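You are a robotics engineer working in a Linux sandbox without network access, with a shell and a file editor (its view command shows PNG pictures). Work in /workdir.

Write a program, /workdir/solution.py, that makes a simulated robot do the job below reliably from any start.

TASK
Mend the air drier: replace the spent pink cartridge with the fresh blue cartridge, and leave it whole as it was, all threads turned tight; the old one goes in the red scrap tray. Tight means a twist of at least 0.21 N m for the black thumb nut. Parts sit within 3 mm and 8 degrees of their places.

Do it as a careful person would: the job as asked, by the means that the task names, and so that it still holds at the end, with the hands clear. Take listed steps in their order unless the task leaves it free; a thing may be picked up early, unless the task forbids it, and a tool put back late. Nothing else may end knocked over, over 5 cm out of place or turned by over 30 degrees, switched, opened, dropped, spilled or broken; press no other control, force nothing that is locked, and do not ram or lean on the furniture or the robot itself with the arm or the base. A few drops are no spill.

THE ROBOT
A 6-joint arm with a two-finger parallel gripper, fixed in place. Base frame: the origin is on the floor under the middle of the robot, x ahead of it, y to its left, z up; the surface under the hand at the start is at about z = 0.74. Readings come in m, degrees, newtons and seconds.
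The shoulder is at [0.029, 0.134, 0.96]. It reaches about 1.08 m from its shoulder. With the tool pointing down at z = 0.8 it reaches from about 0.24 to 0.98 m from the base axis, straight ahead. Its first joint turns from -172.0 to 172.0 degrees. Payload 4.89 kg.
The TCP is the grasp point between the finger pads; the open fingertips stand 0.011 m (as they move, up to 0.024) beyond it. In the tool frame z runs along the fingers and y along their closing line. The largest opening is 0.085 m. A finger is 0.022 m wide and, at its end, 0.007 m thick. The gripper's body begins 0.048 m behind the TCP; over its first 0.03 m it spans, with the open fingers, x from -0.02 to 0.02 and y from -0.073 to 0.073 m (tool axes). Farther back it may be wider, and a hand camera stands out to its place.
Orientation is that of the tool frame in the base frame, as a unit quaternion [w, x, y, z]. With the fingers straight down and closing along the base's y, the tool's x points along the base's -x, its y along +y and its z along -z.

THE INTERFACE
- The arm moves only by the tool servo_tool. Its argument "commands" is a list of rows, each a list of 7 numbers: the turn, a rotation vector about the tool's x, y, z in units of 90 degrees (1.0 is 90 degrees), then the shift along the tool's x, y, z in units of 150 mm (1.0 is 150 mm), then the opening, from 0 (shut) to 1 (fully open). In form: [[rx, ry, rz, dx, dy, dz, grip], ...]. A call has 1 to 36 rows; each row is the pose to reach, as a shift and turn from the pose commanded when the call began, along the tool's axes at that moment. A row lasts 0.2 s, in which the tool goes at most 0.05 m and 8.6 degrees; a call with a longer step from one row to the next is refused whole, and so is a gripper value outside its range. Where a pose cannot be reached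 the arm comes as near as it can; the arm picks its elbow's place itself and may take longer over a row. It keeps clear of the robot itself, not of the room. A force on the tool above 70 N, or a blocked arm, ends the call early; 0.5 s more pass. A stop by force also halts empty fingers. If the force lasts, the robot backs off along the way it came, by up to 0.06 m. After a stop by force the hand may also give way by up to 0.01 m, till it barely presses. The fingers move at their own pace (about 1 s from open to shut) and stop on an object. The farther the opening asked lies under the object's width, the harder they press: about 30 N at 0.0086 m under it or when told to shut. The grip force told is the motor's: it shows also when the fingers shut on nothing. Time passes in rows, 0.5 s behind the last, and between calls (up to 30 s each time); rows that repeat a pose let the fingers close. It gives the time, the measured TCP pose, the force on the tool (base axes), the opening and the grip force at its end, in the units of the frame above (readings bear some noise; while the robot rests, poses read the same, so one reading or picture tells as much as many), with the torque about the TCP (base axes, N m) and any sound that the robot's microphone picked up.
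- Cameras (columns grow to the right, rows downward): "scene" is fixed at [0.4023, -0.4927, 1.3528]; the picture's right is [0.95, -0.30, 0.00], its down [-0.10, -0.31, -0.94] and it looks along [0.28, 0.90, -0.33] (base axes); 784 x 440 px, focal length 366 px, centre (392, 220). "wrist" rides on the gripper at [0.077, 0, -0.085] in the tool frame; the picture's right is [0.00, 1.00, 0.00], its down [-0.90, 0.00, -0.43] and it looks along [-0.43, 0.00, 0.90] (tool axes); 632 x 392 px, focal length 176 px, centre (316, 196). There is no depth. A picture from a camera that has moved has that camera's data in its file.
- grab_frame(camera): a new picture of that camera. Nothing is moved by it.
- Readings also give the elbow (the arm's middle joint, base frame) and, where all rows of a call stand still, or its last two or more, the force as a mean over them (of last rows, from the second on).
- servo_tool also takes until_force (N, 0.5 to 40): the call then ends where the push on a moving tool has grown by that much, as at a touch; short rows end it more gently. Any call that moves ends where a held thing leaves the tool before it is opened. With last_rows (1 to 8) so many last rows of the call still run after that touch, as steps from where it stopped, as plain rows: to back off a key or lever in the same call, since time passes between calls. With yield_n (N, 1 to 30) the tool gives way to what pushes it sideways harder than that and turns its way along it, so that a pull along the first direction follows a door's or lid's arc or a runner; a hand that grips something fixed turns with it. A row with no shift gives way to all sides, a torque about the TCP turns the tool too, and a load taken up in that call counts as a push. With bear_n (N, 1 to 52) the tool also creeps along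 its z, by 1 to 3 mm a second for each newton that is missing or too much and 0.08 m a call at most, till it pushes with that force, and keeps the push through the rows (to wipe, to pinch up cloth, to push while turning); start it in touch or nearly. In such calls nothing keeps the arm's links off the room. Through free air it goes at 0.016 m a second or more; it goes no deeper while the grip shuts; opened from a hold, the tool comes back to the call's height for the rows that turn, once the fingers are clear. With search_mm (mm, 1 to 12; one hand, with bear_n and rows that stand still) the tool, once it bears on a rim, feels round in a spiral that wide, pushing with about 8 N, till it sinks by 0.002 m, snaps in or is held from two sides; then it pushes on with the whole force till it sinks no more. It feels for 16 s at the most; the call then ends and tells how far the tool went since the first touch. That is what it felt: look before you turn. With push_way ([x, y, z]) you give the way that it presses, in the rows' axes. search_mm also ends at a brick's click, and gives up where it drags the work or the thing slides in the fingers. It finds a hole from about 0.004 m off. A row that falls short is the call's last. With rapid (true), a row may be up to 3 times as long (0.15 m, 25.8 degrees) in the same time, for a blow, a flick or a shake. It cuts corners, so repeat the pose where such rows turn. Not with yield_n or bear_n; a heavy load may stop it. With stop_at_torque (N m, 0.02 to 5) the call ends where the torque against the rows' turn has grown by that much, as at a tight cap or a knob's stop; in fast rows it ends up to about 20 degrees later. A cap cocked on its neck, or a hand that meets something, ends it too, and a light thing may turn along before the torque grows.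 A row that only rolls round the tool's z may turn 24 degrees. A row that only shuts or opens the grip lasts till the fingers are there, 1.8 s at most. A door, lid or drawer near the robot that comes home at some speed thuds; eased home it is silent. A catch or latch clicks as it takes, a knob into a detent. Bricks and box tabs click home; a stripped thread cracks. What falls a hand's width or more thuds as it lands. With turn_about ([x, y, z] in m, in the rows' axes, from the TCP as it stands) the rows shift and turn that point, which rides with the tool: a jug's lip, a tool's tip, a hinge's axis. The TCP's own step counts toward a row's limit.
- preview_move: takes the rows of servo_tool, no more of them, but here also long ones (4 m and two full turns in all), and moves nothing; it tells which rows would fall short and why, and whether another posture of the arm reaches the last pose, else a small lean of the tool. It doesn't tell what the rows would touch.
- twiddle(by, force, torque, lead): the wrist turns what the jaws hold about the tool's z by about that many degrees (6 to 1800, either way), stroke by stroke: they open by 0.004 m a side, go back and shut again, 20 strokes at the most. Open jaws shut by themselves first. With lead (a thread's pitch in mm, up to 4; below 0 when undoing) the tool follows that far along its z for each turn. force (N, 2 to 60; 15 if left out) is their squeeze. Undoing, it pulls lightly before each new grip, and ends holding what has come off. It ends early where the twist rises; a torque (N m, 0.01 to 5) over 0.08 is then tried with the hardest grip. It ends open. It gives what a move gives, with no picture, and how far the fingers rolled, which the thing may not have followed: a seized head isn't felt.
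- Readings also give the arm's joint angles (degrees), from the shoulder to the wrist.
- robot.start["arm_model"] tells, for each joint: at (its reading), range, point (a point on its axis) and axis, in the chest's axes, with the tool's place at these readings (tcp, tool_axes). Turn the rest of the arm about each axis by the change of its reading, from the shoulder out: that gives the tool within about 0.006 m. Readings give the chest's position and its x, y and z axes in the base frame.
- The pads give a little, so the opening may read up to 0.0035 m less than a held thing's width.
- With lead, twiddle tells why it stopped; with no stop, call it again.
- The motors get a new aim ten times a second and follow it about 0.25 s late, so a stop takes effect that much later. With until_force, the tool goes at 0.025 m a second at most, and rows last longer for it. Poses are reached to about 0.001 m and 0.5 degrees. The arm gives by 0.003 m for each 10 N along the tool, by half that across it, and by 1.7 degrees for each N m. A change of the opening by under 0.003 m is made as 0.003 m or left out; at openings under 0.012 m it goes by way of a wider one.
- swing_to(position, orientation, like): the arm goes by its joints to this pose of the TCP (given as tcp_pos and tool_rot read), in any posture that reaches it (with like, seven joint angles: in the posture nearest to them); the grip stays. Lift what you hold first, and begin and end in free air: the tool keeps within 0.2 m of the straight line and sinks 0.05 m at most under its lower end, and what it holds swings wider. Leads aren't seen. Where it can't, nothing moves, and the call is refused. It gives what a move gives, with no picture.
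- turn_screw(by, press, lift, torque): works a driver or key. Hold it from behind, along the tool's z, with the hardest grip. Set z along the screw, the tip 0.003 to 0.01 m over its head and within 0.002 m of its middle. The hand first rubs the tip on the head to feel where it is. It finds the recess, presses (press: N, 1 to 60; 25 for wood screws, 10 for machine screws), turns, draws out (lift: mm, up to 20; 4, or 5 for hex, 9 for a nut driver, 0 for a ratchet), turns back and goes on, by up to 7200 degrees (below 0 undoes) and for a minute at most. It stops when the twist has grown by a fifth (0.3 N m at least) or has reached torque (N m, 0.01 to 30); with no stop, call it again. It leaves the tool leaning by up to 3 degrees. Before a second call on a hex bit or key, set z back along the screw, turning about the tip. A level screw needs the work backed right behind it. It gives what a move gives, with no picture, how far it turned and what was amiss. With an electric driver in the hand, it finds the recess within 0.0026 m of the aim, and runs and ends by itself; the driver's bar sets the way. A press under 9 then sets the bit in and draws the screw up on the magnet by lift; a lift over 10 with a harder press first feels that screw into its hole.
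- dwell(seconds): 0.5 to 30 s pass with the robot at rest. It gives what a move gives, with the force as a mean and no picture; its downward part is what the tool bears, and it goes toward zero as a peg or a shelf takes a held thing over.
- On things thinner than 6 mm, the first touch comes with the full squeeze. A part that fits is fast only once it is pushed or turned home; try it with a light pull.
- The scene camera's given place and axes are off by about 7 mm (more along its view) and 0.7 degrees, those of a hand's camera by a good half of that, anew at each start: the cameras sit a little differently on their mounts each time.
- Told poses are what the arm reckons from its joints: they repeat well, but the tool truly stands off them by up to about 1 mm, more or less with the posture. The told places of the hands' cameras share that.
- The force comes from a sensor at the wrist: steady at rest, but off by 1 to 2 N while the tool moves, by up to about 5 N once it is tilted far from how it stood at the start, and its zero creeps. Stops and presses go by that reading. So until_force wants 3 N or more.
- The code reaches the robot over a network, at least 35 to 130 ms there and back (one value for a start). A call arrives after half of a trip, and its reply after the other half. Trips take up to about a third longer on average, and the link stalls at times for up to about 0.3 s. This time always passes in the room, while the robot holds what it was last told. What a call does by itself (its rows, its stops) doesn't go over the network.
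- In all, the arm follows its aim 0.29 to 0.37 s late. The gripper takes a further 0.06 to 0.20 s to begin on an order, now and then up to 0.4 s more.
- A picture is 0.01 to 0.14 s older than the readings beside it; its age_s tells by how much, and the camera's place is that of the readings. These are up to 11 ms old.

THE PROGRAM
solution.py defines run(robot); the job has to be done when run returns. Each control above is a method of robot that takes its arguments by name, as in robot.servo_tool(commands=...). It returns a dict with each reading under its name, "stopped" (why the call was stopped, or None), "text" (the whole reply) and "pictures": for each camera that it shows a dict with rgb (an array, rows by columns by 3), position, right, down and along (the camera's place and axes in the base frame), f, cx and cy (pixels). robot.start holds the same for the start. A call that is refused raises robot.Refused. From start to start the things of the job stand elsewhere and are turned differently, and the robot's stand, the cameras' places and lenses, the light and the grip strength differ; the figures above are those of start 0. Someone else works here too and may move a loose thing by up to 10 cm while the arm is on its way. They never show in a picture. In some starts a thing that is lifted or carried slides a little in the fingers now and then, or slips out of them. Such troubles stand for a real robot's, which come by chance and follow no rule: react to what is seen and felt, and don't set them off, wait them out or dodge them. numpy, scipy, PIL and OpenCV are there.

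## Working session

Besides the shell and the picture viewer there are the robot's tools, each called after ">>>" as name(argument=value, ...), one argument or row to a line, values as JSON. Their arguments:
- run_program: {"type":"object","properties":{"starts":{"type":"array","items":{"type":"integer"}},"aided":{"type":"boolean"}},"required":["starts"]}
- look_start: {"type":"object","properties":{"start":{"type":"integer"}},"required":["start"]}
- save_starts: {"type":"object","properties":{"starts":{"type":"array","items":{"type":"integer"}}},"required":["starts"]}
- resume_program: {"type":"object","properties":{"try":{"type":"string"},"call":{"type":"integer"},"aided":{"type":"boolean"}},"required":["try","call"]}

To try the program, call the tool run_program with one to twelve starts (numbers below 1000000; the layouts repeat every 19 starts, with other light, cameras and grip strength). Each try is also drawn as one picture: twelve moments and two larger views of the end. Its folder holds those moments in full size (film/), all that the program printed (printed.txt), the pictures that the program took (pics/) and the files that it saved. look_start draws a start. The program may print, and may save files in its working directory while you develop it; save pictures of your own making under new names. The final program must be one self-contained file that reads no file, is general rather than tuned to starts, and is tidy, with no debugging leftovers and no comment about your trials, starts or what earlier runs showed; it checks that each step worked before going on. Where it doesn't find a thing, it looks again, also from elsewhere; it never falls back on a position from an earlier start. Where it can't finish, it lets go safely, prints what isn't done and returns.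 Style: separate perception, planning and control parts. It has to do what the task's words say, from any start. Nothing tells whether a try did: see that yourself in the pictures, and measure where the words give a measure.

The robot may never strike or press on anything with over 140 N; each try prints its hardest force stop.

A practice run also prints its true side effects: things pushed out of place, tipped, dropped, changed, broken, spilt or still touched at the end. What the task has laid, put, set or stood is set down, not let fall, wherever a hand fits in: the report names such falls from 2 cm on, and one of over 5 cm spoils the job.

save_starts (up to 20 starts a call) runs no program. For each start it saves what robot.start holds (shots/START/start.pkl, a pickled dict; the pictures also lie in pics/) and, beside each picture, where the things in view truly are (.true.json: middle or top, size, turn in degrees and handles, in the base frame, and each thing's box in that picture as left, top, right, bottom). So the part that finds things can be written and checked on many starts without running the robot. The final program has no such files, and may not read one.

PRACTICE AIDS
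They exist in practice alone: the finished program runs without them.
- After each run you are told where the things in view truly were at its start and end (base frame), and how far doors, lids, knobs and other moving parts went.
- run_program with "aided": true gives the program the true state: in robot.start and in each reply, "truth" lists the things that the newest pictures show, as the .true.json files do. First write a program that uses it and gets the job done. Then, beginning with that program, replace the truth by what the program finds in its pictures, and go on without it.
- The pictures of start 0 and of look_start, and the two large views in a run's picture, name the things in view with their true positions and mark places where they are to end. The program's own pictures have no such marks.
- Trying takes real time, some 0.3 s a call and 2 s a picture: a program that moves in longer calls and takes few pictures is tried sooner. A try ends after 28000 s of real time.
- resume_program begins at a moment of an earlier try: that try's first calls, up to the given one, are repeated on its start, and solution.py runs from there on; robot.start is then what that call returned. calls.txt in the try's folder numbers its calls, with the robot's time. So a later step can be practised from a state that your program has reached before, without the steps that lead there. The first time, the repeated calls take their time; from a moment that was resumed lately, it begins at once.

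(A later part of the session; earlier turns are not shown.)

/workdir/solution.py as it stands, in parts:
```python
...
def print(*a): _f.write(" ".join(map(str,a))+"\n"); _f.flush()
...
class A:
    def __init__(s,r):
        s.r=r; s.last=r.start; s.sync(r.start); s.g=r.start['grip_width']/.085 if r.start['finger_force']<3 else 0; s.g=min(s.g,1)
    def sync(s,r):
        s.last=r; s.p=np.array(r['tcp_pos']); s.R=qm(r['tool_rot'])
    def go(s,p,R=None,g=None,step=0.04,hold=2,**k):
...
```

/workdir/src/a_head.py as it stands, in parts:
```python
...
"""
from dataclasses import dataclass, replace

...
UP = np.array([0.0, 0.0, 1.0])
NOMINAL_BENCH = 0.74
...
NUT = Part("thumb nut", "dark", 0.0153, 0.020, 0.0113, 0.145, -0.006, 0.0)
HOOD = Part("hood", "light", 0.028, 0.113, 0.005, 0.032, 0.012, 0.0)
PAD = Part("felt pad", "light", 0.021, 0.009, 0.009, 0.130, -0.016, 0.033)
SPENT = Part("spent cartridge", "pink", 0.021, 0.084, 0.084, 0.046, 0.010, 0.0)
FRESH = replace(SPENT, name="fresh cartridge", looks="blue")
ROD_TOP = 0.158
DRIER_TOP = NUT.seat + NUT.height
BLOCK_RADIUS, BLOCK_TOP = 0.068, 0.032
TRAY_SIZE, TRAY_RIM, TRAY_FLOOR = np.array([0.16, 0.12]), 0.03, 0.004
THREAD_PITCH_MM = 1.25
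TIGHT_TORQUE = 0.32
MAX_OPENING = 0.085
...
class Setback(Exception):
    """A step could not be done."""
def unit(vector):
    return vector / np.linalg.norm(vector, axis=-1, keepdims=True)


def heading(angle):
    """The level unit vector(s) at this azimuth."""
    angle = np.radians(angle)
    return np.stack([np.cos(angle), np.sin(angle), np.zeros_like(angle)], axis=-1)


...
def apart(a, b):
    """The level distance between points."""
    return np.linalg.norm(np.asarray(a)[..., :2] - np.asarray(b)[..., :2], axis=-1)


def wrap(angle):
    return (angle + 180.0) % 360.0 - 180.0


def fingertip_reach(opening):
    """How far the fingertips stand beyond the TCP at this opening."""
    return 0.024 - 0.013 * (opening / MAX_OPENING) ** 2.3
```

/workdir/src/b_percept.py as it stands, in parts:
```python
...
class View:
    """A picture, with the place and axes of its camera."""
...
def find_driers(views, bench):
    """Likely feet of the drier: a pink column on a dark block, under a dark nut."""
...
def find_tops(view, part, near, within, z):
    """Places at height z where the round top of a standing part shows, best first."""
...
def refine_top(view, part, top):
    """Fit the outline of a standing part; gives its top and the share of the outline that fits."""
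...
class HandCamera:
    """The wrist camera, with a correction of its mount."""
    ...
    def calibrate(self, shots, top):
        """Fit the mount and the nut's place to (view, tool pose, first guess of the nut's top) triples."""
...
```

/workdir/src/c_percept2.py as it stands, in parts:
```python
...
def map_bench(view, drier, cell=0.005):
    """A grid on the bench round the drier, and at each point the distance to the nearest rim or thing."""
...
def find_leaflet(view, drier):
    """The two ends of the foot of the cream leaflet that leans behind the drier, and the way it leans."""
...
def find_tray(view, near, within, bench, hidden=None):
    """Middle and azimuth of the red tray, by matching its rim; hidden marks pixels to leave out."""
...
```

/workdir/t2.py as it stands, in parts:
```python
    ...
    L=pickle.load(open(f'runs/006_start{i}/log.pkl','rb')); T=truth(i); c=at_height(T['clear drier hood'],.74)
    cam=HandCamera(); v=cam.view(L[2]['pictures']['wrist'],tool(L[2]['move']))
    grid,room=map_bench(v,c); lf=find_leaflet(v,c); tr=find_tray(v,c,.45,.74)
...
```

View /tmp/a.png

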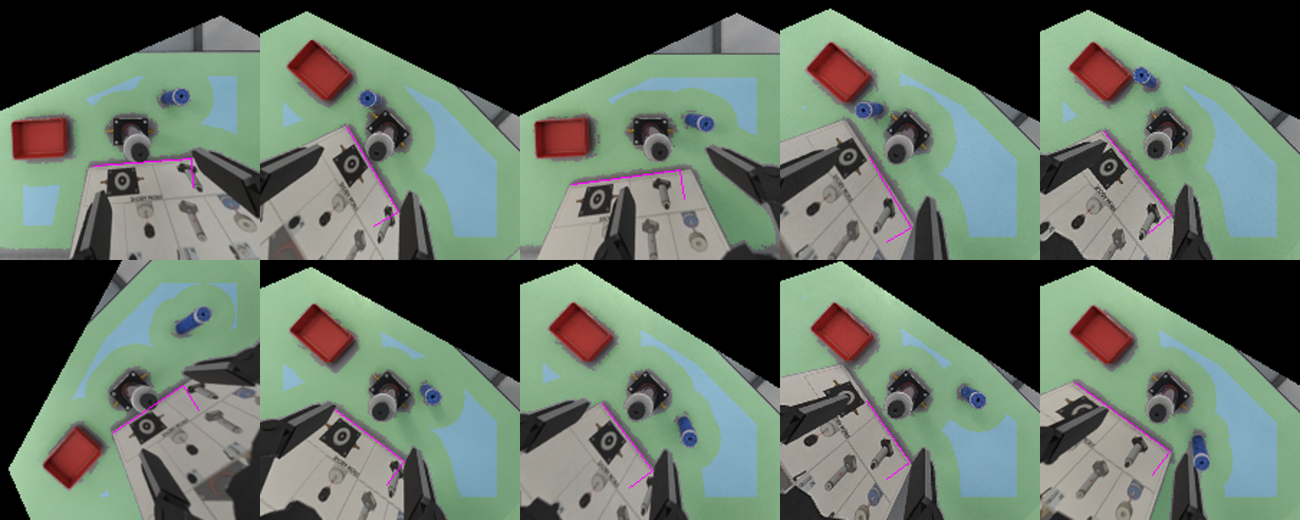

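```bash
cd /workdir; cat > src/d_plan.py <<'E'
# ----------------------------------------------------------------------------------------------
# Planning
# ----------------------------------------------------------------------------------------------

@dataclass(frozen=True)
class Pose:
    """A tool pose. With no tilt the tool points down and the camera stands behind it, seen along yaw;
    a tilt swings the fingers forward, about their closing line."""
    place: np.ndarray
    yaw: float
    tilt: float = 0.0
    roll: float = 0.0

    @classmethod
    def from_reading(cls, reading):
        w, x, y, z = reading["tool_rot"]
        turn = Rotation.from_quat([x, y, z, w]) * Rotation.from_euler("y", 180, degrees=True)
        yaw, pitch, roll = turn.as_euler("ZYX", degrees=True)
        unwound = reading["joint angles"][0] - reading["joint angles"][-1]
        return cls(np.array(reading["tcp_pos"], float), unwound + wrap(yaw - unwound), -pitch, roll)

    @property
    def angles(self):
        return np.array([self.yaw, self.tilt, self.roll])

    @cached_property
    def axes(self):
        return Rotation.from_euler("ZYX", self.angles * [1, -1, 1], degrees=True).as_matrix() * [-1, 1, -1]

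    def shifted(self, shift):
        return replace(self, place=self.place + shift)

    def at_height(self, z):
        return replace(self, place=at_height(self.place, z))

    def toward(self, other, share):
        return Pose(self.place + share * (other.place - self.place),
                    *(self.angles + share * (other.angles - self.angles)))

    def steps_to(self, other, stride, turn=8.0):
        """Evenly spaced poses up to the other one."""
        count = max(1, int(np.ceil(np.linalg.norm(other.place - self.place) / stride)),
                    int(np.ceil(np.linalg.norm(other.angles - self.angles) / turn)))
        return [self.toward(other, k / count) for k in range(1, count + 1)]


@dataclass(frozen=True)
class Grasp:
    """How a part sits in the hand: its top in the tool frame, and the tilt at which it is upright."""
    part: Part
    top: np.ndarray
    tilt: float

    @classmethod
    def of(cls, part, top, tool):
        return cls(part, tool.axes.T @ (top - tool.place), tool.tilt)

    @property
    def axis(self):
        """The part's upward axis in the tool frame."""
        return Pose(np.zeros(3), 0.0, self.tilt).axes.T @ UP

    def tool_for(self, foot, yaw):
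        """The tool pose that stands the part upright on this point."""
        tool = Pose(foot + UP * self.part.height, yaw, self.tilt)
        return tool.shifted(-tool.axes @ self.top)

    def foot(self, tool):
        return tool.place + tool.axes @ (self.top - self.axis * self.part.height)


class Reach:
    """Which poses the arm reaches in its present posture, from the link lengths of its model."""

    def __init__(self, start):
        model = start["arm_model"]
        point, axis = np.array(model["point"]), np.array(model["axis"])
        across = np.eye(3) - np.outer(axis[1], axis[1])
        self.origin = np.array(start["chest position"]) + at_height(point[0], point[1][2])
        self.length = sum(np.linalg.norm(across @ (point[a] - point[b])) for a, b in ((3, 1), (4, 3)))
        self.side = (point[6] - point[0]) @ axis[1]
        self.wrist = abs((point[6] - point[5]) @ axis[5])
        self.hand = abs((np.array(model["tcp"]) - point[5]) @ axis[6])

    def azimuth(self, point):
        """The first joint's angle with the wrist over this point: the yaw at which the last joint is at rest."""
        x, y = (point - self.origin)[:2]
        return np.degrees(np.arctan2(y, x) - np.arcsin(min(1.0, self.side / np.hypot(x, y))))

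    def allows(self, pose):
        wrist = pose.place - self.hand * pose.axes[:, 2]
        if apart(wrist, self.origin) < 0.28:
            return False
        azimuth = self.azimuth(wrist)
        normal = heading(azimuth + 90)
        link = unit(np.cross(pose.axes[:, 2], normal))
        span = np.linalg.norm(wrist - self.wrist * link - self.side * normal - self.origin)
        last = np.degrees(np.arctan2(-pose.axes[:, 1] @ link, pose.axes[:, 1] @ np.cross(link, pose.axes[:, 2])))
        last = pose.yaw - azimuth + wrap(last - pose.yaw + azimuth)
        return span < self.length - 0.005 and abs(last) < 168 and abs(azimuth) < 165


def hand_spheres(opening, grasp=None):
    """Spheres (x, y, z, radius) in the tool frame that cover the hand and what it holds."""
    half, tip = opening / 2, fingertip_reach(opening)
    spheres = [(0, 0, -0.11, 0.045), (0, 0, -0.16, 0.045), (0, 0, -0.21, 0.06), (0, 0, -0.075, 0.03),
               (0.085, 0, -0.098, 0.026), (0.055, 0, -0.112, 0.02), (-0.05, 0, -0.115, 0.028)]
    for side in (-1, 1):
        spheres += [(x, side * (half + 0.004), z, 0.005) for x in (-0.007, 0.007) for z in (tip - 0.005, tip - 0.018)]
        spheres += [(0, side * (half + 0.013), tip - 0.04, 0.016), (0, side * (half / 2 + 0.031), -0.06, 0.022)]
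    if grasp is not None:
        part, rim = grasp.part, min(0.008, grasp.part.height / 2)
        across = np.cross(grasp.axis, [0, 1, 0])
        for down in np.linspace(rim, part.height - rim, int(part.height / 0.03) + 1)[::-1]:
            for x, y, _ in heading(np.arange(0.0, 360, 45)) * (part.radius - rim):
                spheres.append((*(grasp.top - down * grasp.axis + x * across + [0, y, 0]), rim))
    return np.array(spheres)


class Scene:
    """What stands on the bench."""

    def __init__(self, reach, drier):
        self.reach = reach
        self.drier = drier
        self.stack = [SPENT, PAD, HOOD, NUT]
        self.loose = {}
        self.tray = self.leaflet = self.grid = self.room = None

    def obstacles(self, without=()):
        """Upright cylinders (x, y, radius, top) that cover the things, save those named."""
        bench = self.drier[2]
        posts = [(self.drier, BLOCK_RADIUS, bench + BLOCK_TOP)]
        if "stack" not in without:
            posts += [(self.drier, 0.004, bench + ROD_TOP), (self.drier, 0.021, bench + SPENT.seat)]
            posts += [(self.drier, part.radius, bench + part.seat + part.height) for part in self.stack]
        posts += [(foot, part.radius, foot[2] + part.height) for part, foot in self.loose.items()
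                  if part not in without]
        if self.tray is not None:
            middle, angle = self.tray
            sides = heading(np.array([angle, angle + 90])) * TRAY_SIZE[:, None] / 2
            for share in np.linspace(-1, 1, 13):
                posts += [(middle + share * a + sign * b, 0.006, bench + TRAY_RIM)
                          for a, b in (sides, sides[::-1]) for sign in (-1, 1)]
        if self.leaflet is not None:
            start, end, lean = self.leaflet
            unseen = max(0.0, LEAFLET_WIDTH - apart(start, end))
            for along in np.arange(-unseen, apart(start, end) + unseen, 0.02):
                posts += [(start + along * unit(end - start) + depth * lean, 0.012, bench + LEAFLET_SLOPE * depth)
                          for depth in np.arange(0.01, 0.15, 0.02)]
        return np.array([(place[0], place[1], radius, top) for place, radius, top in posts])

    def clearance(self, poses, spheres, obstacles):
        """The least gap between the spheres at these poses and the obstacles; -1 out of reach."""
        if not all(self.reach.allows(pose) for pose in poses):
            return -1.0
        centres = np.array([pose.place + spheres[:, :3] @ pose.axes.T for pose in poses])[:, :, None]
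        beside = np.maximum(apart(centres, obstacles) - obstacles[:, 2], 0)
        above = np.maximum(centres[..., 2] - obstacles[:, 3], 0)
        return float((np.hypot(beside, above) - spheres[:, 3:]).min())

    def route(self, start, goal, spheres):
        """Waypoints of the lowest up, across and down path that keeps clear of everything."""
        obstacles = self.obstacles()
        best = (0.002, None)
        low, high = sorted([start.place[2], goal.place[2]])
        levels = [(start.place[2], goal.place[2])] if apart(start.place, goal.place) < 0.3 else []
        levels += [(z, z) for z in np.arange(high, max(high, self.drier[2] + 0.33) + 0.001, 0.015)]
        levels += [(z, z) for z in np.arange(low, high, 0.03)[::-1]]
        for first, second in levels:
            lifted, lowered = start.at_height(first), goal.at_height(second)
            gap = self.clearance([lifted, *lifted.steps_to(lowered, 0.015)], spheres, obstacles)
            ends = self.clearance([start, goal], spheres, obstacles)
            if gap > min(0.018, ends - 0.001) and gap > 0:
                return [lifted, lowered, goal]
            best = max(best, (gap, [lifted, lowered, goal]), key=lambda option: option[0])
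        if best[1] is None:
            raise Setback("there is no clear way for the hand")
        return best[1]

    def best_stance(self, point, poses_for, spheres, tilts=(0.0,), without=()):
        """The yaw and tilt, as near to rest as may be, at which poses_for(yaw, tilt) are all clear."""
        obstacles, rest = self.obstacles(without), self.reach.azimuth(point)
        stances = [(abs(turn) / 15 + abs(tilt) / 2.5, rest + turn, tilt)
                   for turn in range(-165, 166, 15) for tilt in tilts]
        best = (np.inf, None)
        for effort, yaw, tilt in sorted(stances):
            if effort >= best[0]:
                break
            gap = self.clearance(poses_for(yaw, tilt), spheres, obstacles)
            if gap > 0.003:
                best = min(best, (effort + 1200 * max(0.0, 0.02 - gap), (yaw, tilt)), key=lambda option: option[0])
        if best[1] is None:
            raise Setback("the hand cannot get there")
        return best[1]

    def parking_place(self, part):
        """A free place on the bench near the drier, with room round it for the hand."""
        room = self.room.copy()
        spacing = np.full(room.shape, 0.15)
        for foot in self.loose.values():
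            spacing = np.minimum(spacing, apart(self.grid, foot))
        if self.tray is not None:
            room = np.minimum(room, apart(self.grid, self.tray[0]) - 0.1)
        away = apart(self.grid, self.drier)
        stretch = apart(self.grid, self.reach.origin)
        cost = away + 4 * (0.15 - spacing) + 4 * np.maximum(0.14 - away, 0) + 4 * np.maximum(0.085 - room, 0)
        cost[(room < part.radius + 0.02) | (spacing < 0.08) | (stretch > 0.84) | (stretch < 0.4)] = np.inf
        if not np.isfinite(cost.min()):
            raise Setback(f"there is no room on the bench for the {part.name}")
        return self.grid[np.unravel_index(np.argmin(cost), cost.shape)].copy()


E
cat > src/e_control.py <<'E'
# ----------------------------------------------------------------------------------------------
# Control
# ----------------------------------------------------------------------------------------------

class Arm:
    """Moves of the tool to poses in the base frame."""

    def __init__(self, robot):
        self.robot = robot
        self.reading = robot.start
        self.aim = self.pose
        self.opening = min(robot.start["grip_width"], MAX_OPENING)

    @property
    def pose(self):
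        return Pose.from_reading(self.reading)

    @property
    def width(self):
        return self.reading["grip_width"]

    def _row(self, pose):
        turn = Rotation.from_matrix(self.aim.axes.T @ pose.axes).as_rotvec(degrees=True) / 90
        shift = self.aim.axes.T @ (pose.place - self.aim.place) / 0.15
        return [float(value) for value in (*turn, *shift, self.opening / MAX_OPENING)]

    def _follow(self, poses, **options):
        """Go through the poses; true if nothing stopped the tool."""
        for first in range(0, len(poses), 36):
            chunk = poses[first:first + 36]
            self.reading = self.robot.servo_tool(commands=[self._row(pose) for pose in chunk], **options)
            if self.reading["stopped"] or "bear_n" in options:
                self.aim = self.pose
                return False
            self.aim = chunk[-1]
        if np.linalg.norm(self.pose.place - self.aim.place) < 0.002:
            self.aim = self.aim.toward(self.pose, 0.3)
        return True

    def move(self, *waypoints, stride=0.035):
        poses = [self.aim]
        for waypoint in waypoints:
            if np.linalg.norm(np.append(waypoint.place - poses[-1].place, (waypoint.angles - poses[-1].angles) / 1000)) > 1e-5:
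                poses += poses[-1].steps_to(waypoint, stride) + [waypoint]
        return self._follow(poses[1:] or poses)

    def feel(self, goal, force=4.0, stride=0.004):
        """Go slowly toward the goal; true if the tool met something on the way."""
        return not self._follow(self.aim.steps_to(goal, stride), until_force=force)

    def grip(self, opening):
        self.opening = min(opening, MAX_OPENING)
        self._follow([self.aim] * 2)

    def search(self, push):
        """Press down on a rim and feel round for the hole."""
        way = [float(value) for value in self.aim.axes.T @ -UP]
        self._follow([self.aim] * 3, bear_n=push, search_mm=6, push_way=way)

    def twiddle(self, **options):
        self.reading = self.robot.twiddle(**options)
        self.aim = self.pose
        self.opening = 0.0 if self.reading["finger_force"] > 3 else min(self.width, MAX_OPENING)
        return self.reading


class Job:
    """The steps of the repair."""

    def __init__(self, robot):
        self.robot = robot
        self.arm = Arm(robot)
        self.reach = Reach(robot.start)
        self.camera = HandCamera()
        self.scene = None
        self.grasp = None

    # Looking

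    def look(self):
        return self.camera.view(self.robot.grab_frame(camera="wrist")["pictures"]["wrist"], self.arm.pose)

    def overview_pose(self, point):
        """A high pose from which the camera has the bench round this point in view."""
        yaw = self.reach.azimuth(point)
        pose = Pose(at_height(point, NOMINAL_BENCH + 0.36) - 0.14 * heading(yaw), yaw)
        for _ in range(30):
            if self.reach.allows(pose):
                return pose
            pose = pose.shifted(0.02 * heading(yaw) * np.sign(0.55 - apart(pose.place, self.reach.origin)))
        raise Setback("the hand cannot get over that place")

    def spot_drier(self):
        """Find the drier; gives the top of its nut and the overview that shows it."""
        def sightings():
            yield [View(picture) for picture in self.robot.start["pictures"].values()]
            for azimuth in (0.0, -50.0, -100.0, 50.0, 100.0):
                self.swing_over(0.75 * heading(azimuth))
                yield [self.look(), View(self.robot.grab_frame(camera="scene")["pictures"]["scene"])]

        for views in sightings():
            for guess in find_driers(views, NOMINAL_BENCH):
                self.swing_over(guess)
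                view = self.look()
                for foot in find_driers([view], NOMINAL_BENCH)[:1]:
                    for top, _ in find_tops(view, NUT, foot, 0.045, NOMINAL_BENCH + DRIER_TOP)[:1]:
                        return top, view
        raise Setback("the drier was not found")

    def swing_over(self, point):
        goal = self.overview_pose(point)
        stops = max(1, int(abs(goal.yaw - self.reach.azimuth(self.arm.aim.place)) / 45))
        way = [self.arm.aim.toward(goal, k / (stops + 1)) for k in range(1, stops + 1)] if stops > 1 else []
        for k, pose in enumerate(way):
            out = at_height(pose.place - self.reach.origin, 0)
            way[k] = pose.shifted(unit(out) * max(0.0, 0.5 - np.linalg.norm(out)))
        self.arm.move(*way, goal)

    def survey(self):
        """Find the drier, calibrate the camera on its nut and map the bench."""
        top, overview = self.spot_drier()
        shots = [(overview, self.arm.pose, top)]
        rest = self.reach.azimuth(top)
        for rise, turn, ahead in ((0.095, 0, -0.02), (0.035, 100, 0.077), (0.035, 160, 0), (0.035, -90, 0),
                                  (0.035, 0, 0)):
            pose = Pose(top + UP * rise + ahead * heading(rest + turn), rest + turn)
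            if self.reach.allows(pose):
                self.arm.move(pose)
                view = self.look()
                shots += [(view, self.arm.pose, seen) for seen, _ in find_tops(view, NUT, top, 0.025, top[2])[:1]]
        top, _ = self.camera.calibrate(shots, top)
        top = at_height(top, self.touch_nut(top))
        top, fit = self.camera.calibrate(shots, top)
        if np.sum(fit > 0.5) < 4:
            raise Setback("the thumb nut was not seen clearly")
        self.scene = scene = Scene(self.reach, top - UP * DRIER_TOP)
        views = [view for view, _, _ in shots]
        scene.grid, scene.room = map_bench(overview, scene.drier)
        scene.leaflet = find_leaflet(views[1], scene.drier)
        for view in views:
            if scene.tray is None:
                scene.tray = find_tray(view, scene.drier, 0.5, scene.drier[2])
            if FRESH not in scene.loose:
                self.sight(view, FRESH, scene.drier, 0.45)

    def touch_nut(self, top):
        """The height of the nut's top, felt with the shut fingers."""
        over = Pose(top + UP * 0.045, self.reach.azimuth(top))
        self.arm.move(over)
        self.arm.grip(0.0)
        if not self.arm.feel(over.shifted(-UP * 0.04), stride=0.003):
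            raise Setback("the thumb nut is not where it was seen")
        height = self.arm.pose.place[2] - fingertip_reach(0.0)
        self.arm.move(over)
        return height

    def sight(self, view, part, near, within):
        """Note where the part stands, if the view shows it."""
        floor = self.scene.drier[2]
        for top, _ in find_tops(view, part, near, within, floor + part.height):
            top, share = refine_top(view, part, top)
            if share > 0.72:
                self.scene.loose[part] = at_height(top, floor)
                return True
        return False

    def refresh(self):
        """Look, and note where the loose things are now; gives those that were seen."""
        view = self.look()
        return [part for part, foot in list(self.scene.loose.items())
                if part is not SPENT and self.sight(view, part, foot, 0.13)]

    # Moving

    def spheres(self):
        return hand_spheres(self.arm.width, self.grasp)

    def travel(self, goal):
        self.arm.move(*self.scene.route(self.arm.aim, goal, self.spheres()))
        self.check_hold()

    def check_hold(self):
        if self.grasp is not None and not self.holds(self.grasp.part):
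            part, self.grasp = self.grasp.part, None
            raise Setback(f"the {part.name} has left the fingers")

    def holds(self, part):
        least = part.squeeze + 0.0007 if part.squeeze else 2 * part.radius - 0.005
        return least < self.arm.width < 2 * part.radius + 0.004 and self.arm.reading["finger_force"] > 1.5

    def take(self, part, top, pose):
        """From above, close the open fingers on the part."""
        self.arm.move(pose.shifted(UP * (top[2] + 0.03 - pose.place[2])), stride=0.02)
        if self.arm.feel(pose, force=5.0):
            self.arm.move(self.arm.aim.shifted(UP * 0.04))
            raise Setback(f"the fingers met something on the way to the {part.name}")
        self.arm.grip(part.squeeze)
        if not self.holds(part):
            self.release(part)
            raise Setback(f"the fingers missed the {part.name}")
        self.grasp = Grasp.of(part, top, self.arm.aim)
        self.grasp = replace(self.grasp, top=self.grasp.top * [1, 0, 1])

    def release(self, part):
        """Open the fingers and lift them clear of the part."""
        self.arm.grip(2 * part.radius + 0.02)
        self.grasp = None
        self.arm.move(self.arm.aim.shifted(UP * (part.depth + 0.055)), stride=0.02)

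    def grip_pose(self, part, top, yaw, tilt):
        return Pose(top - UP * part.depth, yaw, tilt)

    # Steps

    def unscrew(self):
        top = self.scene.drier + UP * DRIER_TOP
        pose = self.grip_pose(NUT, top, self.reach.azimuth(top), 0.0).shifted(UP * 0.001)
        self.travel(pose.shifted(UP * 0.035))
        self.arm.grip(0.05)
        self.arm.feel(pose)
        for _ in range(6):
            self.arm.twiddle(by=-1800, force=20, lead=-THREAD_PITCH_MM)
            if self.holds(NUT):
                break
        else:
            raise Setback("the thumb nut does not come off")
        self.grasp = Grasp.of(NUT, at_height(self.arm.aim.place, top[2] - NUT.height + 0.013 + NUT.height), self.arm.aim)
        self.scene.stack.remove(NUT)
        self.arm.move(self.arm.aim.shifted(UP * 0.02), stride=0.005)
        self.check_hold()

    def take_off(self, part):
        """Grip the topmost part of the stack and draw it off the rod."""
        drier = self.scene.drier
        top = drier + UP * (part.seat + part.height)
        lift = ROD_TOP + 0.012 - part.seat
        opening = 2 * part.radius + 0.02

        def poses(yaw, tilt):
            pose = self.grip_pose(part, top, yaw, tilt)
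            return [pose, pose.shifted(UP * lift)]

        stance = self.scene.best_stance(drier, poses, hand_spheres(opening), (0.0, 10.0, 20.0), without=["stack"])
        pose, lifted = poses(*stance)
        self.travel(pose.at_height(drier[2] + ROD_TOP + 0.045))
        self.arm.grip(opening)
        self.take(part, top, pose)
        self.scene.stack.remove(part)
        self.arm.move(lifted, stride=0.015)
        self.check_hold()

    def set_down(self, foot, yaw):
        """Stand the held part on this point and let go."""
        part = self.grasp.part
        self.travel(self.grasp.tool_for(foot + UP * 0.015, yaw))
        self.arm.feel(self.grasp.tool_for(foot - UP * 0.008, yaw), stride=0.003)
        self.check_hold()
        self.scene.loose[part] = at_height(self.grasp.foot(self.arm.aim), foot[2])
        self.release(part)

    def standing_yaw(self, foot, rise, without=()):
        """A yaw at which the hand has room to stand the held part on this point and to let go."""
        def poses(yaw, _):
            return [self.grasp.tool_for(foot + UP * z, yaw) for z in np.linspace(0, rise, 4)]

        opened = hand_spheres(2 * self.grasp.part.radius + 0.02)
        return self.scene.best_stance(foot, poses, opened, without=without)[0]

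    def park(self):
        self.refresh()
        foot = self.scene.parking_place(self.grasp.part)
        self.set_down(foot, self.standing_yaw(foot, 0.08))

    def scrap(self):
        """Stand the held part in the tray."""
        bench = self.scene.drier[2]
        foot = self.scene.tray[0] + UP * TRAY_FLOOR
        yaw = self.standing_yaw(foot, 0.08)
        self.travel(self.grasp.tool_for(foot + UP * 0.07, yaw).shifted(0.03 * heading(yaw)))
        self.scene.tray = find_tray(self.look(), foot, 0.15, bench) or self.scene.tray
        foot = self.scene.tray[0] + UP * TRAY_FLOOR
        self.set_down(foot, self.standing_yaw(foot, 0.08))

    def fetch(self, part):
        """Pick the part up from the bench."""
        opening = 2 * part.radius + 0.028
        self.refresh()
        self.arm.grip(opening)
        for _ in range(4):
            foot = self.scene.loose[part]
            top = foot + UP * part.height

            def poses(yaw, tilt):
                pose = self.grip_pose(part, top, yaw, tilt)
                return [pose, pose.at_height(top[2] + 0.055)]

            tilts = (0.0, 10.0, -10.0, 20.0, -20.0, 30.0, -30.0) if part.depth > 0 else (0.0,)
            yaw, tilt = self.scene.best_stance(foot, poses, hand_spheres(opening), tilts, without=[part])
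            self.travel(poses(yaw, tilt)[1])
            if part in self.refresh() and apart(self.scene.loose[part], foot) < 0.008:
                break
        else:
            raise Setback(f"the {part.name} was not found")
        top = self.scene.loose[part] + UP * part.height
        self.take(part, top, self.grip_pose(part, top, yaw, tilt))
        del self.scene.loose[part]
        self.arm.move(self.arm.aim.shifted(UP * 0.025), stride=0.01)
        self.check_hold()

    def slide_on(self, stop):
        """Lower the held part over the rod till its foot is this high over the bench."""
        drier, part = self.scene.drier, self.grasp.part
        yaw = self.standing_yaw(drier + UP * stop, ROD_TOP + 0.012 - stop, without=["stack"])
        self.travel(self.grasp.tool_for(drier + UP * (ROD_TOP + 0.012), yaw))
        self.look()
        for _ in range(5):
            gap = self.grasp.foot(self.arm.aim)[2] - drier[2] - stop
            self.arm.feel(self.arm.aim.shifted(-UP * (gap + 0.005)))
            self.check_hold()
            if self.grasp.foot(self.arm.aim)[2] - drier[2] - stop < 0.0025:
                return
            self.arm.search(3.0 if part is PAD else 5.0)
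            self.check_hold()
        raise Setback(f"the {part.name} does not go onto the rod")

    def put_on(self, part):
        self.fetch(part)
        self.slide_on(part.seat)
        self.scene.stack.append(part)
        self.arm.grip(2 * part.radius + 0.02)
        self.grasp = None
        self.arm.move(self.arm.aim.at_height(self.scene.drier[2] + ROD_TOP + 0.045), stride=0.02)

    def screw_on(self):
        self.fetch(NUT)
        self.slide_on(ROD_TOP - 0.006)
        self.scene.stack.append(NUT)
        self.grasp = None
        for _ in range(6):
            if self.arm.twiddle(by=1800, force=15, lead=THREAD_PITCH_MM, torque=TIGHT_TORQUE)["stopped"]:
                break
        self.arm.move(self.arm.aim.shifted(UP * 0.04), stride=0.02)
        top = self.scene.drier + UP * DRIER_TOP
        if abs(self.touch_nut(top) - top[2]) > 0.0015:
            raise Setback("the thumb nut is not home")

    def mend(self):
        self.survey()
        self.unscrew()
        self.park()
        for part in (HOOD, PAD):
            self.take_off(part)
            self.park()
        self.take_off(SPENT)
        self.scrap()
        for part in (FRESH, PAD, HOOD):
            self.put_on(part)
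        self.screw_on()
        self.arm.move(self.overview_pose(self.scene.drier))


def run(robot):
    job = Job(robot)
    try:
        job.mend()
        print("The drier is mended.")
    except (Setback, robot.Refused) as trouble:
        print(f"Not finished: {trouble}.")
E
sed -i 's/^from dataclasses import dataclass, replace/from dataclasses import dataclass, replace\nfrom functools import cached_property/; s/^THREAD_PITCH_MM/LEAFLET_WIDTH, LEAFLET_SLOPE = 0.42, 2.0\nTHREAD_PITCH_MM/' src/a_head.py
cat > src/z_dev.py <<'E'


# ---- development logger ----
import pickle as _pickle, time as _time, traceback as _tb, inspect as _inspect
_log = open("dev.txt", "w")
_shots = []
def _say(*a):
    _log.write(" ".join(str(x) for x in a) + "\n"); _log.flush()
_SHORT = {"black thumb nut": "nut", "clear drier hood": "hood", "felt pad": "pad", "spent pink cartridge": "pink", "fresh blue cartridge": "blue", "red bowl seal": "seal", "red scrap tray": "tray"}
class _Robot:
    def __init__(s, r):
        s._r = r; s.start = r.start; s.Refused = r.Refused; s.n = 0; s.job = None; s.last = r.start; s.tr = set()
    def __getattr__(s, name):
        f = getattr(s._r, name)
        def call(**k):
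            where = ">".join(x.function for x in _inspect.stack(0)[1:9][::-1] if x.function not in ("_follow", "run", "mend", "_core_run", "call", "wrapped") and "solution" in x.filename + "solution")
            where = ">".join(where.split(">")[-5:])
            try:
                r = f(**k)
            except Exception as e:
                _say("REFUSED", where, name, e); raise
            s.n += 1
            if name == "grab_frame":
                j = s.job
                p = r["pictures"][k["camera"]]
                _shots.append(dict(n=s.n, where=where, cam=k["camera"], pic={a: (cv2.imencode(".png", b)[1] if a == "rgb" else b) for a, b in p.items()}, reading={a: b for a, b in s.last.items() if a != "pictures"}, corr=j.camera.correction.copy(), truth=r.get("truth"),
                                   grasp=j.grasp and (j.grasp.part.name, j.grasp.top, j.grasp.tilt), drier=j.scene and j.scene.drier))
                _say(s.n, where, "PIC", k["camera"])
            elif "tcp_pos" in r:
                s.last = r
                P = Pose.from_reading(r)
                extra = [l for l in r["text"].split("\n") if not l.startswith(("t:", "tcp_pos", "tool_rot", "ft_force", "mean force", "moment", "grip_width", "finger_force", "joint", "elbow", "chest"))]
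                extra = " | ".join(extra).replace("the force on the tool changed by as much as was asked; the commanded pose now lies on the row's line, as far along as the tool got", "TOUCH")
                _say(s.n, f"t={r['t']}", where, r["tcp_pos"], np.round(P.angles, 1), "F", r.get("mean force", r["ft_force"]), "w", r["grip_width"], r["finger_force"], extra)
            if r.get("truth"):
                now = [(_SHORT[t["name"]], tuple(t["centre"]), t.get("tilt")) for t in r["truth"] if t["name"] in _SHORT]
                new = [x for x in now if x not in s.tr]
                s.tr = set(now) | {x for x in s.tr if x[0] not in [y[0] for y in now]}
                if new: _say("      T", new)
            return r
        return call
_core_run = run
def run(robot):
    r = _Robot(robot)
    init = Job.__init__
    def wrapped(self, rb):
        r.job = self; init(self, rb)
    Job.__init__ = wrapped
    sinit = Setback.__init__
    def sw(self, *a):
        _say("SETBACK", *a); sinit(self, *a)
    Setback.__init__ = sw
    try:
        _core_run(r)
    except Exception:
        _say(_tb.format_exc()); raise
    finally:
        j = r.job
        if j.scene: _say("drier", j.scene.drier, "corr", j.camera.correction, "cpu", _time.process_time())
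        _pickle.dump(_shots, open("shots.pkl", "wb"))
E
cat > build.sh <<'E'
#!/bin/bash
cd /workdir
cat src/[a-y]_*.py > core.py
if [ "$1" = final ]; then cp core.py solution.py; else cat core.py src/z_dev.py > solution.py; fi
python3 -c "import solution"
E
chmod +x build.sh; ./build.sh; python3 - <<'E'
import pickle,numpy as np
from core import *
L=pickle.load(open('runs/006_start3/log.pkl','rb'))
R=Reach(L[0]); print(vars(R))
for g in L[1:13]:
    m=g['move']; p=Pose.from_reading(m); print(np.round(p.angles,1),m['joint angles'],R.allows(p),round(R.azimuth(p.place),1),np.abs(p.axes-g['cmd'][1]).max().round(3))
print([R.allows(Pose(np.array([.868,-.288,1.02]),-28+t)) for t in (-175,-160,0,160,175)])
E
```

```text
{'origin': array([0.06  , 0.    , 0.9598]), 'length': np.float64(0.8170866162895002), 'side': np.float64(0.13398434000000004), 'wrist': np.float64(0.09998201000000005), 'hand': np.float64(0.24200502000000004)}
[-28.7   0.1   0.1] [-28.6, 30.4, 0.0, 57.3, 87.8, 89.9, 0.1] True -28.6 0.002
[-28.6   0.1   0.1] [-28.6, 52.1, 0.0, 34.9, 87.1, 89.9, 0.0] True -28.6 0.002
[-28.6   0.1   0.1] [-28.6, 56.6, 0.0, 35.9, 92.7, 89.9, 0.0] True -28.6 0.002
[51.4 -0.1 -0.2] [-28.6, 56.7, 0.0, 35.6, 92.5, 90.1, -80.1] True -28.6 0.004
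[71.6 -0.1 -0.1] [-23.4, 57.3, 0.0, 34.6, 92.0, 90.1, -95.0] True -23.4 0.004
[131.3  -0.   -0.3] [-28.7, 56.7, 0.0, 35.7, 92.5, 89.8, -160.1] True -28.6 0.004
[ 1.313e+02 -1.000e-01 -2.000e-01] [-26.7, 42.7, 0.0, 51.8, 94.7, 89.9, -158.1] True -26.7 0.003
[51.4  0.2 -0.1] [-28.7, 46.5, 0.0, 50.8, 97.5, 89.8, -80.2] True -28.6 0.004
[-1.086e+02  1.000e-01  1.000e-01] [-28.6, 46.6, 0.0, 50.7, 97.4, 90.0, 80.0] True -28.6 0.002
[-118.7   -0.     0. ] [-28.6, 56.8, 0.0, 35.6, 92.3, 90.0, 90.1] True -28.6 0.001
[-128.6   -0.     0. ] [-33.8, 52.2, 0.0, 44.1, 96.3, 90.0, 94.6] True -33.9 0.001
[-28.6  20.1   0.1] [-28.6, 44.9, 0.0, 64.2, 129.1, 89.9, 0.0] True -28.6 0.002
[np.False_, np.True_, np.True_, np.True_, np.False_]
```

```bash
cd /workdir && ls && wc -l src/*.py && cat build.sh && cat src/a_head.py src/b_percept.py
```

```text
base.py
build.sh
cal0.py
core.py
dev.txt
mont.py
pics
runs
shots
solution.py
src
start0
t1.py
t2.py
   82 src/a_head.py
  203 src/b_percept.py
   70 src/c_percept2.py
  213 src/d_plan.py
  368 src/e_control.py
   60 src/z_dev.py
  996 total
#!/bin/bash
cd /workdir
cat src/[a-y]_*.py > core.py
if [ "$1" = final ]; then cp core.py solution.py; else cat core.py src/z_dev.py > solution.py; fi
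python3 -c "import solution"
"""Replace the cartridge of the air drier.

The drier is a stack on a tie rod: seal, felt pad, cartridge, felt pad, hood, thumb nut.
Lengths are in metres, angles in degrees, forces in newtons.
"""
from dataclasses import dataclass, replace
from functools import cached_property

import cv2
import numpy as np
from scipy import ndimage
from scipy.optimize import least_squares
from scipy.spatial.transform import Rotation

UP = np.array([0.0, 0.0, 1.0])
NOMINAL_BENCH = 0.74


@dataclass(frozen=True)
class Part:
    """A round part of the drier."""
    name: str
    looks: str      # the image feature that sets it off from the bench
    radius: float
    height: float
    body: float     # height of the opaque, full-width piece, down from the top
    seat: float     # height of its foot over the bench when fitted
    depth: float    # how far under its top the TCP grips it
    squeeze: float  # the opening to ask for when holding it


NUT = Part("thumb nut", "dark", 0.0153, 0.020, 0.0113, 0.145, -0.006, 0.0)
HOOD = Part("hood", "light", 0.028, 0.113, 0.005, 0.032, 0.012, 0.0)
PAD = Part("felt pad", "light", 0.021, 0.009, 0.009, 0.130, -0.016, 0.033)
SPENT = Part("spent cartridge", "pink", 0.021, 0.084, 0.084, 0.046, 0.010, 0.0)
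FRESH = replace(SPENT, name="fresh cartridge", looks="blue")

ROD_TOP = 0.158
DRIER_TOP = NUT.seat + NUT.height
BLOCK_RADIUS, BLOCK_TOP = 0.068, 0.032
TRAY_SIZE, TRAY_RIM, TRAY_FLOOR = np.array([0.16, 0.12]), 0.03, 0.004
LEAFLET_WIDTH, LEAFLET_SLOPE = 0.42, 2.0
THREAD_PITCH_MM = 1.25
TIGHT_TORQUE = 0.32

MAX_OPENING = 0.085
CAMERA_PLACE = np.array([0.0768, 0.0, -0.0851])
CAMERA_AXES = np.array([[0, 1, 0], [-0.90265, 0, -0.43037], [-0.43037, 0, 0.90265]]).T


class Setback(Exception):
    """A step could not be done."""


def unit(vector):
    return vector / np.linalg.norm(vector, axis=-1, keepdims=True)


def heading(angle):
    """The level unit vector(s) at this azimuth."""
    angle = np.radians(angle)
    return np.stack([np.cos(angle), np.sin(angle), np.zeros_like(angle)], axis=-1)


def at_height(point, z):
    return np.array([point[0], point[1], z])


def apart(a, b):
    """The level distance between points."""
    return np.linalg.norm(np.asarray(a)[..., :2] - np.asarray(b)[..., :2], axis=-1)


def wrap(angle):
    return (angle + 180.0) % 360.0 - 180.0


def fingertip_reach(opening):
    """How far the fingertips stand beyond the TCP at this opening."""
    return 0.024 - 0.013 * (opening / MAX_OPENING) ** 2.3


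# ----------------------------------------------------------------------------------------------
# Perception
# ----------------------------------------------------------------------------------------------

class View:
    """A picture, with the place and axes of its camera."""

    def __init__(self, picture, place=None, axes=None):
        rgb = np.asarray(picture["rgb"], np.float32)
        grey = rgb.mean(axis=2)
        typical = np.median(rgb[grey >= np.median(grey)], axis=0)
        self.rgb = rgb / typical
        self.focal = picture["f"]
        self.centre = np.array([picture["cx"], picture["cy"]]) - 0.5
        self.place = np.asarray(picture["position"]) if place is None else place
        self.axes = np.column_stack([picture[k] for k in ("right", "down", "along")]) if axes is None else axes
        self._features = {}

    def feature(self, name):
        """An image that is high where the picture has this look."""
        if name not in self._features:
            smooth = cv2.GaussianBlur(self.rgb, (0, 0), 0.7)
            r, g, b = cv2.split(smooth)
            grey = (r + g + b) / 3
            self._features[name] = {
                "light": lambda: grey,
                "dark": lambda: -grey,
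                "blue": lambda: (b - (r + g) / 2) / (grey + 0.15),
                "pink": lambda: np.minimum(r - g, 2.5 * (b - g)) / (grey + 0.15),
                "red": lambda: (r - g - 3 * np.maximum(b - g, 0)) / (grey + 0.15),
                "tint": lambda: (smooth.max(axis=2) - smooth.min(axis=2)) / (grey + 0.15),
            }[name]()
        return self._features[name]

    def project(self, points):
        local = (points - self.place) @ self.axes
        depth = np.where(local[..., 2:] > 1e-3, local[..., 2:], 1e-9)
        return self.centre + self.focal * local[..., :2] / depth

    def sample(self, image, points, outside=np.nan):
        """The values of an image where these points of the room appear in it."""
        return read_pixels(image, self.project(points), outside)


def read_pixels(image, pixels, outside=np.nan):
    return ndimage.map_coordinates(image, [pixels[..., 1], pixels[..., 0]], order=1, cval=outside,
                                   output=np.float32)


def level_grid(middle, half_width, cell, z):
    """Points of a level square, as rows by columns by 3."""
    steps = np.arange(-round(half_width / cell), round(half_width / cell) + 1) * cell
    x, y = np.meshgrid(middle[0] + steps, middle[1] + steps, indexing="ij")
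    return np.stack([x, y, np.full_like(x, z)], axis=-1)


def peaks(score, grid, threshold, spacing, count):
    """The best separate maxima of a score over a grid, as (point, score)."""
    score, found = np.nan_to_num(score, nan=-np.inf), []
    while len(found) < count and score.max() > threshold:
        best = np.unravel_index(np.argmax(score), score.shape)
        found.append((grid[best].copy(), float(score[best])))
        score = np.where(apart(grid, grid[best]) < spacing, -np.inf, score)
    return found


def find_driers(views, bench):
    """Likely feet of the drier: a pink column on a dark block, under a dark nut."""
    grid = level_grid((0.0, 0.0), 1.1, 0.008, bench)
    score = np.zeros(grid.shape[:2])
    for view in views:
        pink = np.clip(view.feature("pink") / 0.15, 0, 1)
        dark = np.clip((0.6 - view.feature("light")) / 0.3, 0, 1)
        column = np.mean([view.sample(pink, grid + UP * z, 0) for z in np.linspace(0.06, 0.115, 5)], axis=0)
        block = np.mean([view.sample(dark, grid + UP * 0.02 + 0.04 * way, 0)
                         for way in heading(np.arange(0.0, 360, 45))], axis=0)
        score += column * (0.2 + block) * (0.4 + view.sample(dark, grid + UP * (DRIER_TOP - 0.006), 0))
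    score[apart(grid, (0, 0)) < 0.25] = 0
    return [point for point, _ in peaks(score, grid, 0.12, 0.1, 3)]


def find_tops(view, part, near, within, z):
    """Places at height z where the round top of a standing part shows, best first."""
    cell = 0.001 if within < 0.05 else 0.002
    margin = part.radius + 0.012
    grid = level_grid(near, within + margin, cell, z - min(part.body, 0.012) / 2 * (part.looks in ("dark", "light")))
    offsets = level_grid((0, 0), margin, cell, 0)
    radius = apart(offsets, (0, 0))
    sector = np.floor(np.degrees(np.arctan2(offsets[..., 1], offsets[..., 0])) % 360 / 30)

    def sector_means(image, inner, outer):
        masks = [((sector == k) & (radius >= inner) & (radius <= outer)).astype(np.float32) for k in range(12)]
        return np.array([cv2.filter2D(image, -1, mask / mask.sum()) for mask in masks])

    flat = view.sample(view.feature(part.looks), grid)
    seen = ndimage.minimum_filter(np.isfinite(flat), int(2 * part.radius / cell))
    flat = np.nan_to_num(flat)
    face = sector_means(flat, 0.55 * part.radius, 0.85 * part.radius)
    if part.looks in ("dark", "light"):
        around = sector_means(flat, part.radius + 0.003, part.radius + 0.008)
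        contrast = np.sort(face - around, axis=0)
        score = contrast[1:6].mean(axis=0) - face.std(axis=0) / 2
    else:
        rim = sector_means(flat, part.radius - 0.0015, part.radius + 0.0025)
        score = np.sort(face - rim, axis=0)[1:6].mean(axis=0) * (face.min(axis=0) > 0.1)
    score[~seen | (apart(grid, near) > within)] = 0
    threshold = {"dark": 0.2, "light": 0.03, "blue": 0.1, "pink": 0.04}[part.looks]
    return [(at_height(point, z), value) for point, value in peaks(score, grid, threshold, part.radius, 3)]


def outline(view, top, axis, radius, length, count=72):
    """Points on the rims of a cylinder that bound it in a view, with their outward image normals."""
    first = unit(np.cross(axis, [0.3, 0.9, 0.1]))
    turn = np.linspace(0, 2 * np.pi, count, endpoint=False)[:, None]
    spokes = np.cos(turn) * first + np.sin(turn) * np.cross(axis, first)
    facing = spokes @ (view.place - top) > radius
    points = top + radius * spokes - length * facing[:, None] * axis
    pixels = view.project(points)
    along = view.project(points + 1e-4 * np.cross(axis, spokes)) - pixels
    normals = unit(np.column_stack([along[:, 1], -along[:, 0]]))
    outward = view.project(points + 1e-4 * spokes) - pixels
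    return points, normals * np.sign((normals * outward).sum(axis=1, keepdims=True))


def find_edges(image, pixels, normals, within, least):
    """Along each normal, the steepest fall of the image; and whether there is one."""
    steps = np.arange(-within - 2, within + 2.01, 0.25)
    profile = read_pixels(image, pixels[:, None] + normals[:, None] * steps[:, None])
    fall = np.nan_to_num(-4 * ndimage.gaussian_filter1d(profile, 2.0, axis=1, order=1))
    index = 8 + np.argmax((fall * (1 - 0.5 * (steps / (within + 2)) ** 2))[:, 8:-8], axis=1)
    before, peak, after = (fall[np.arange(len(index)), index + k] for k in (-1, 0, 1))
    shift = np.clip(0.5 * (before - after) / np.minimum(before - 2 * peak + after, -1e-9), -1, 1)
    return pixels + normals * (steps[index] + 0.25 * shift)[:, None], peak > least


EDGE_FALL = {"dark": 0.04, "light": 0.012, "blue": 0.04, "pink": 0.02}


def face_shape(part):
    """Radius and length of the cylinder that shows the part's look."""
    return (part.radius, part.body) if part.looks in ("dark", "light") else (part.radius - 0.0015, 0.0)


def refine_top(view, part, top):
    """Fit the outline of a standing part; gives its top and the share of the outline that fits."""
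    radius, length = face_shape(part)
    image, share = view.feature(part.looks), 0.0
    for within in (4, 2.5, 1.5):
        points, normals = outline(view, top, UP, radius, length)
        edges, good = find_edges(image, view.project(points), normals, within, EDGE_FALL[part.looks])

        def misfit(x):
            moved = view.project(points + [x[0] / 1000, x[1] / 1000, 0])
            return np.append((((moved - edges) * normals).sum(axis=1) + x[2]) * good, x[2])

        fit = least_squares(misfit, np.zeros(3), loss="cauchy", f_scale=0.4)
        top = top + [fit.x[0] / 1000, fit.x[1] / 1000, 0]
        share = np.mean(good & (np.abs(fit.fun[:-1]) < 0.7))
    return top, share


class HandCamera:
    """The wrist camera, with a correction of its mount."""

    def __init__(self):
        self.correction = np.zeros(6)

    def mount(self, tool, correction=None):
        """Place and axes of the camera for a tool pose."""
        correction = self.correction if correction is None else correction
        turn = Rotation.from_rotvec(correction[3:], degrees=True).as_matrix()
        return tool.place + tool.axes @ (CAMERA_PLACE + correction[:3] / 1000), tool.axes @ CAMERA_AXES @ turn

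    def view(self, picture, tool):
        return View(picture, *self.mount(tool))

    def calibrate(self, shots, top):
        """Fit the mount and the nut's place to (view, tool pose, first guess of the nut's top) triples."""
        def misfit(x, sightings):
            errors = [x[:3] / 12, x[3:6] / 1.5, x[8:] / 2]
            for view, tool, offsets, normals, edges, good in sightings:
                view.place, view.axes = self.mount(tool, x[:6])
                pixels = view.project(offsets + top + [x[6] / 1000, x[7] / 1000, 0])
                errors.append((((pixels - edges) * normals).sum(axis=1) + x[8]) * good)
            return np.concatenate(errors)

        x = np.append(self.correction, np.zeros(3))
        for round_, within in enumerate((3, 3, 2, 1.5)):
            sightings = []
            for view, tool, guess in shots:
                seen = guess if round_ == 0 else top + [x[6] / 1000, x[7] / 1000, 0]
                points, normals = outline(view, seen, UP, NUT.radius, NUT.body)
                edges, good = find_edges(view.feature("dark"), view.project(points), normals, within,
                                         EDGE_FALL["dark"])
                sightings.append((view, tool, points - seen, normals, edges, good))
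            x = least_squares(misfit, x, args=(sightings,), loss="soft_l1" if round_ == 0 else "cauchy",
                              f_scale=0.5).x
            errors = misfit(x, sightings)[7:]
        self.correction = x[:6]
        fitting = (np.abs(errors) < 0.8) & np.concatenate([s[-1] for s in sightings])
        return top + [x[6] / 1000, x[7] / 1000, 0], fitting.reshape(len(shots), -1).mean(axis=1)
```

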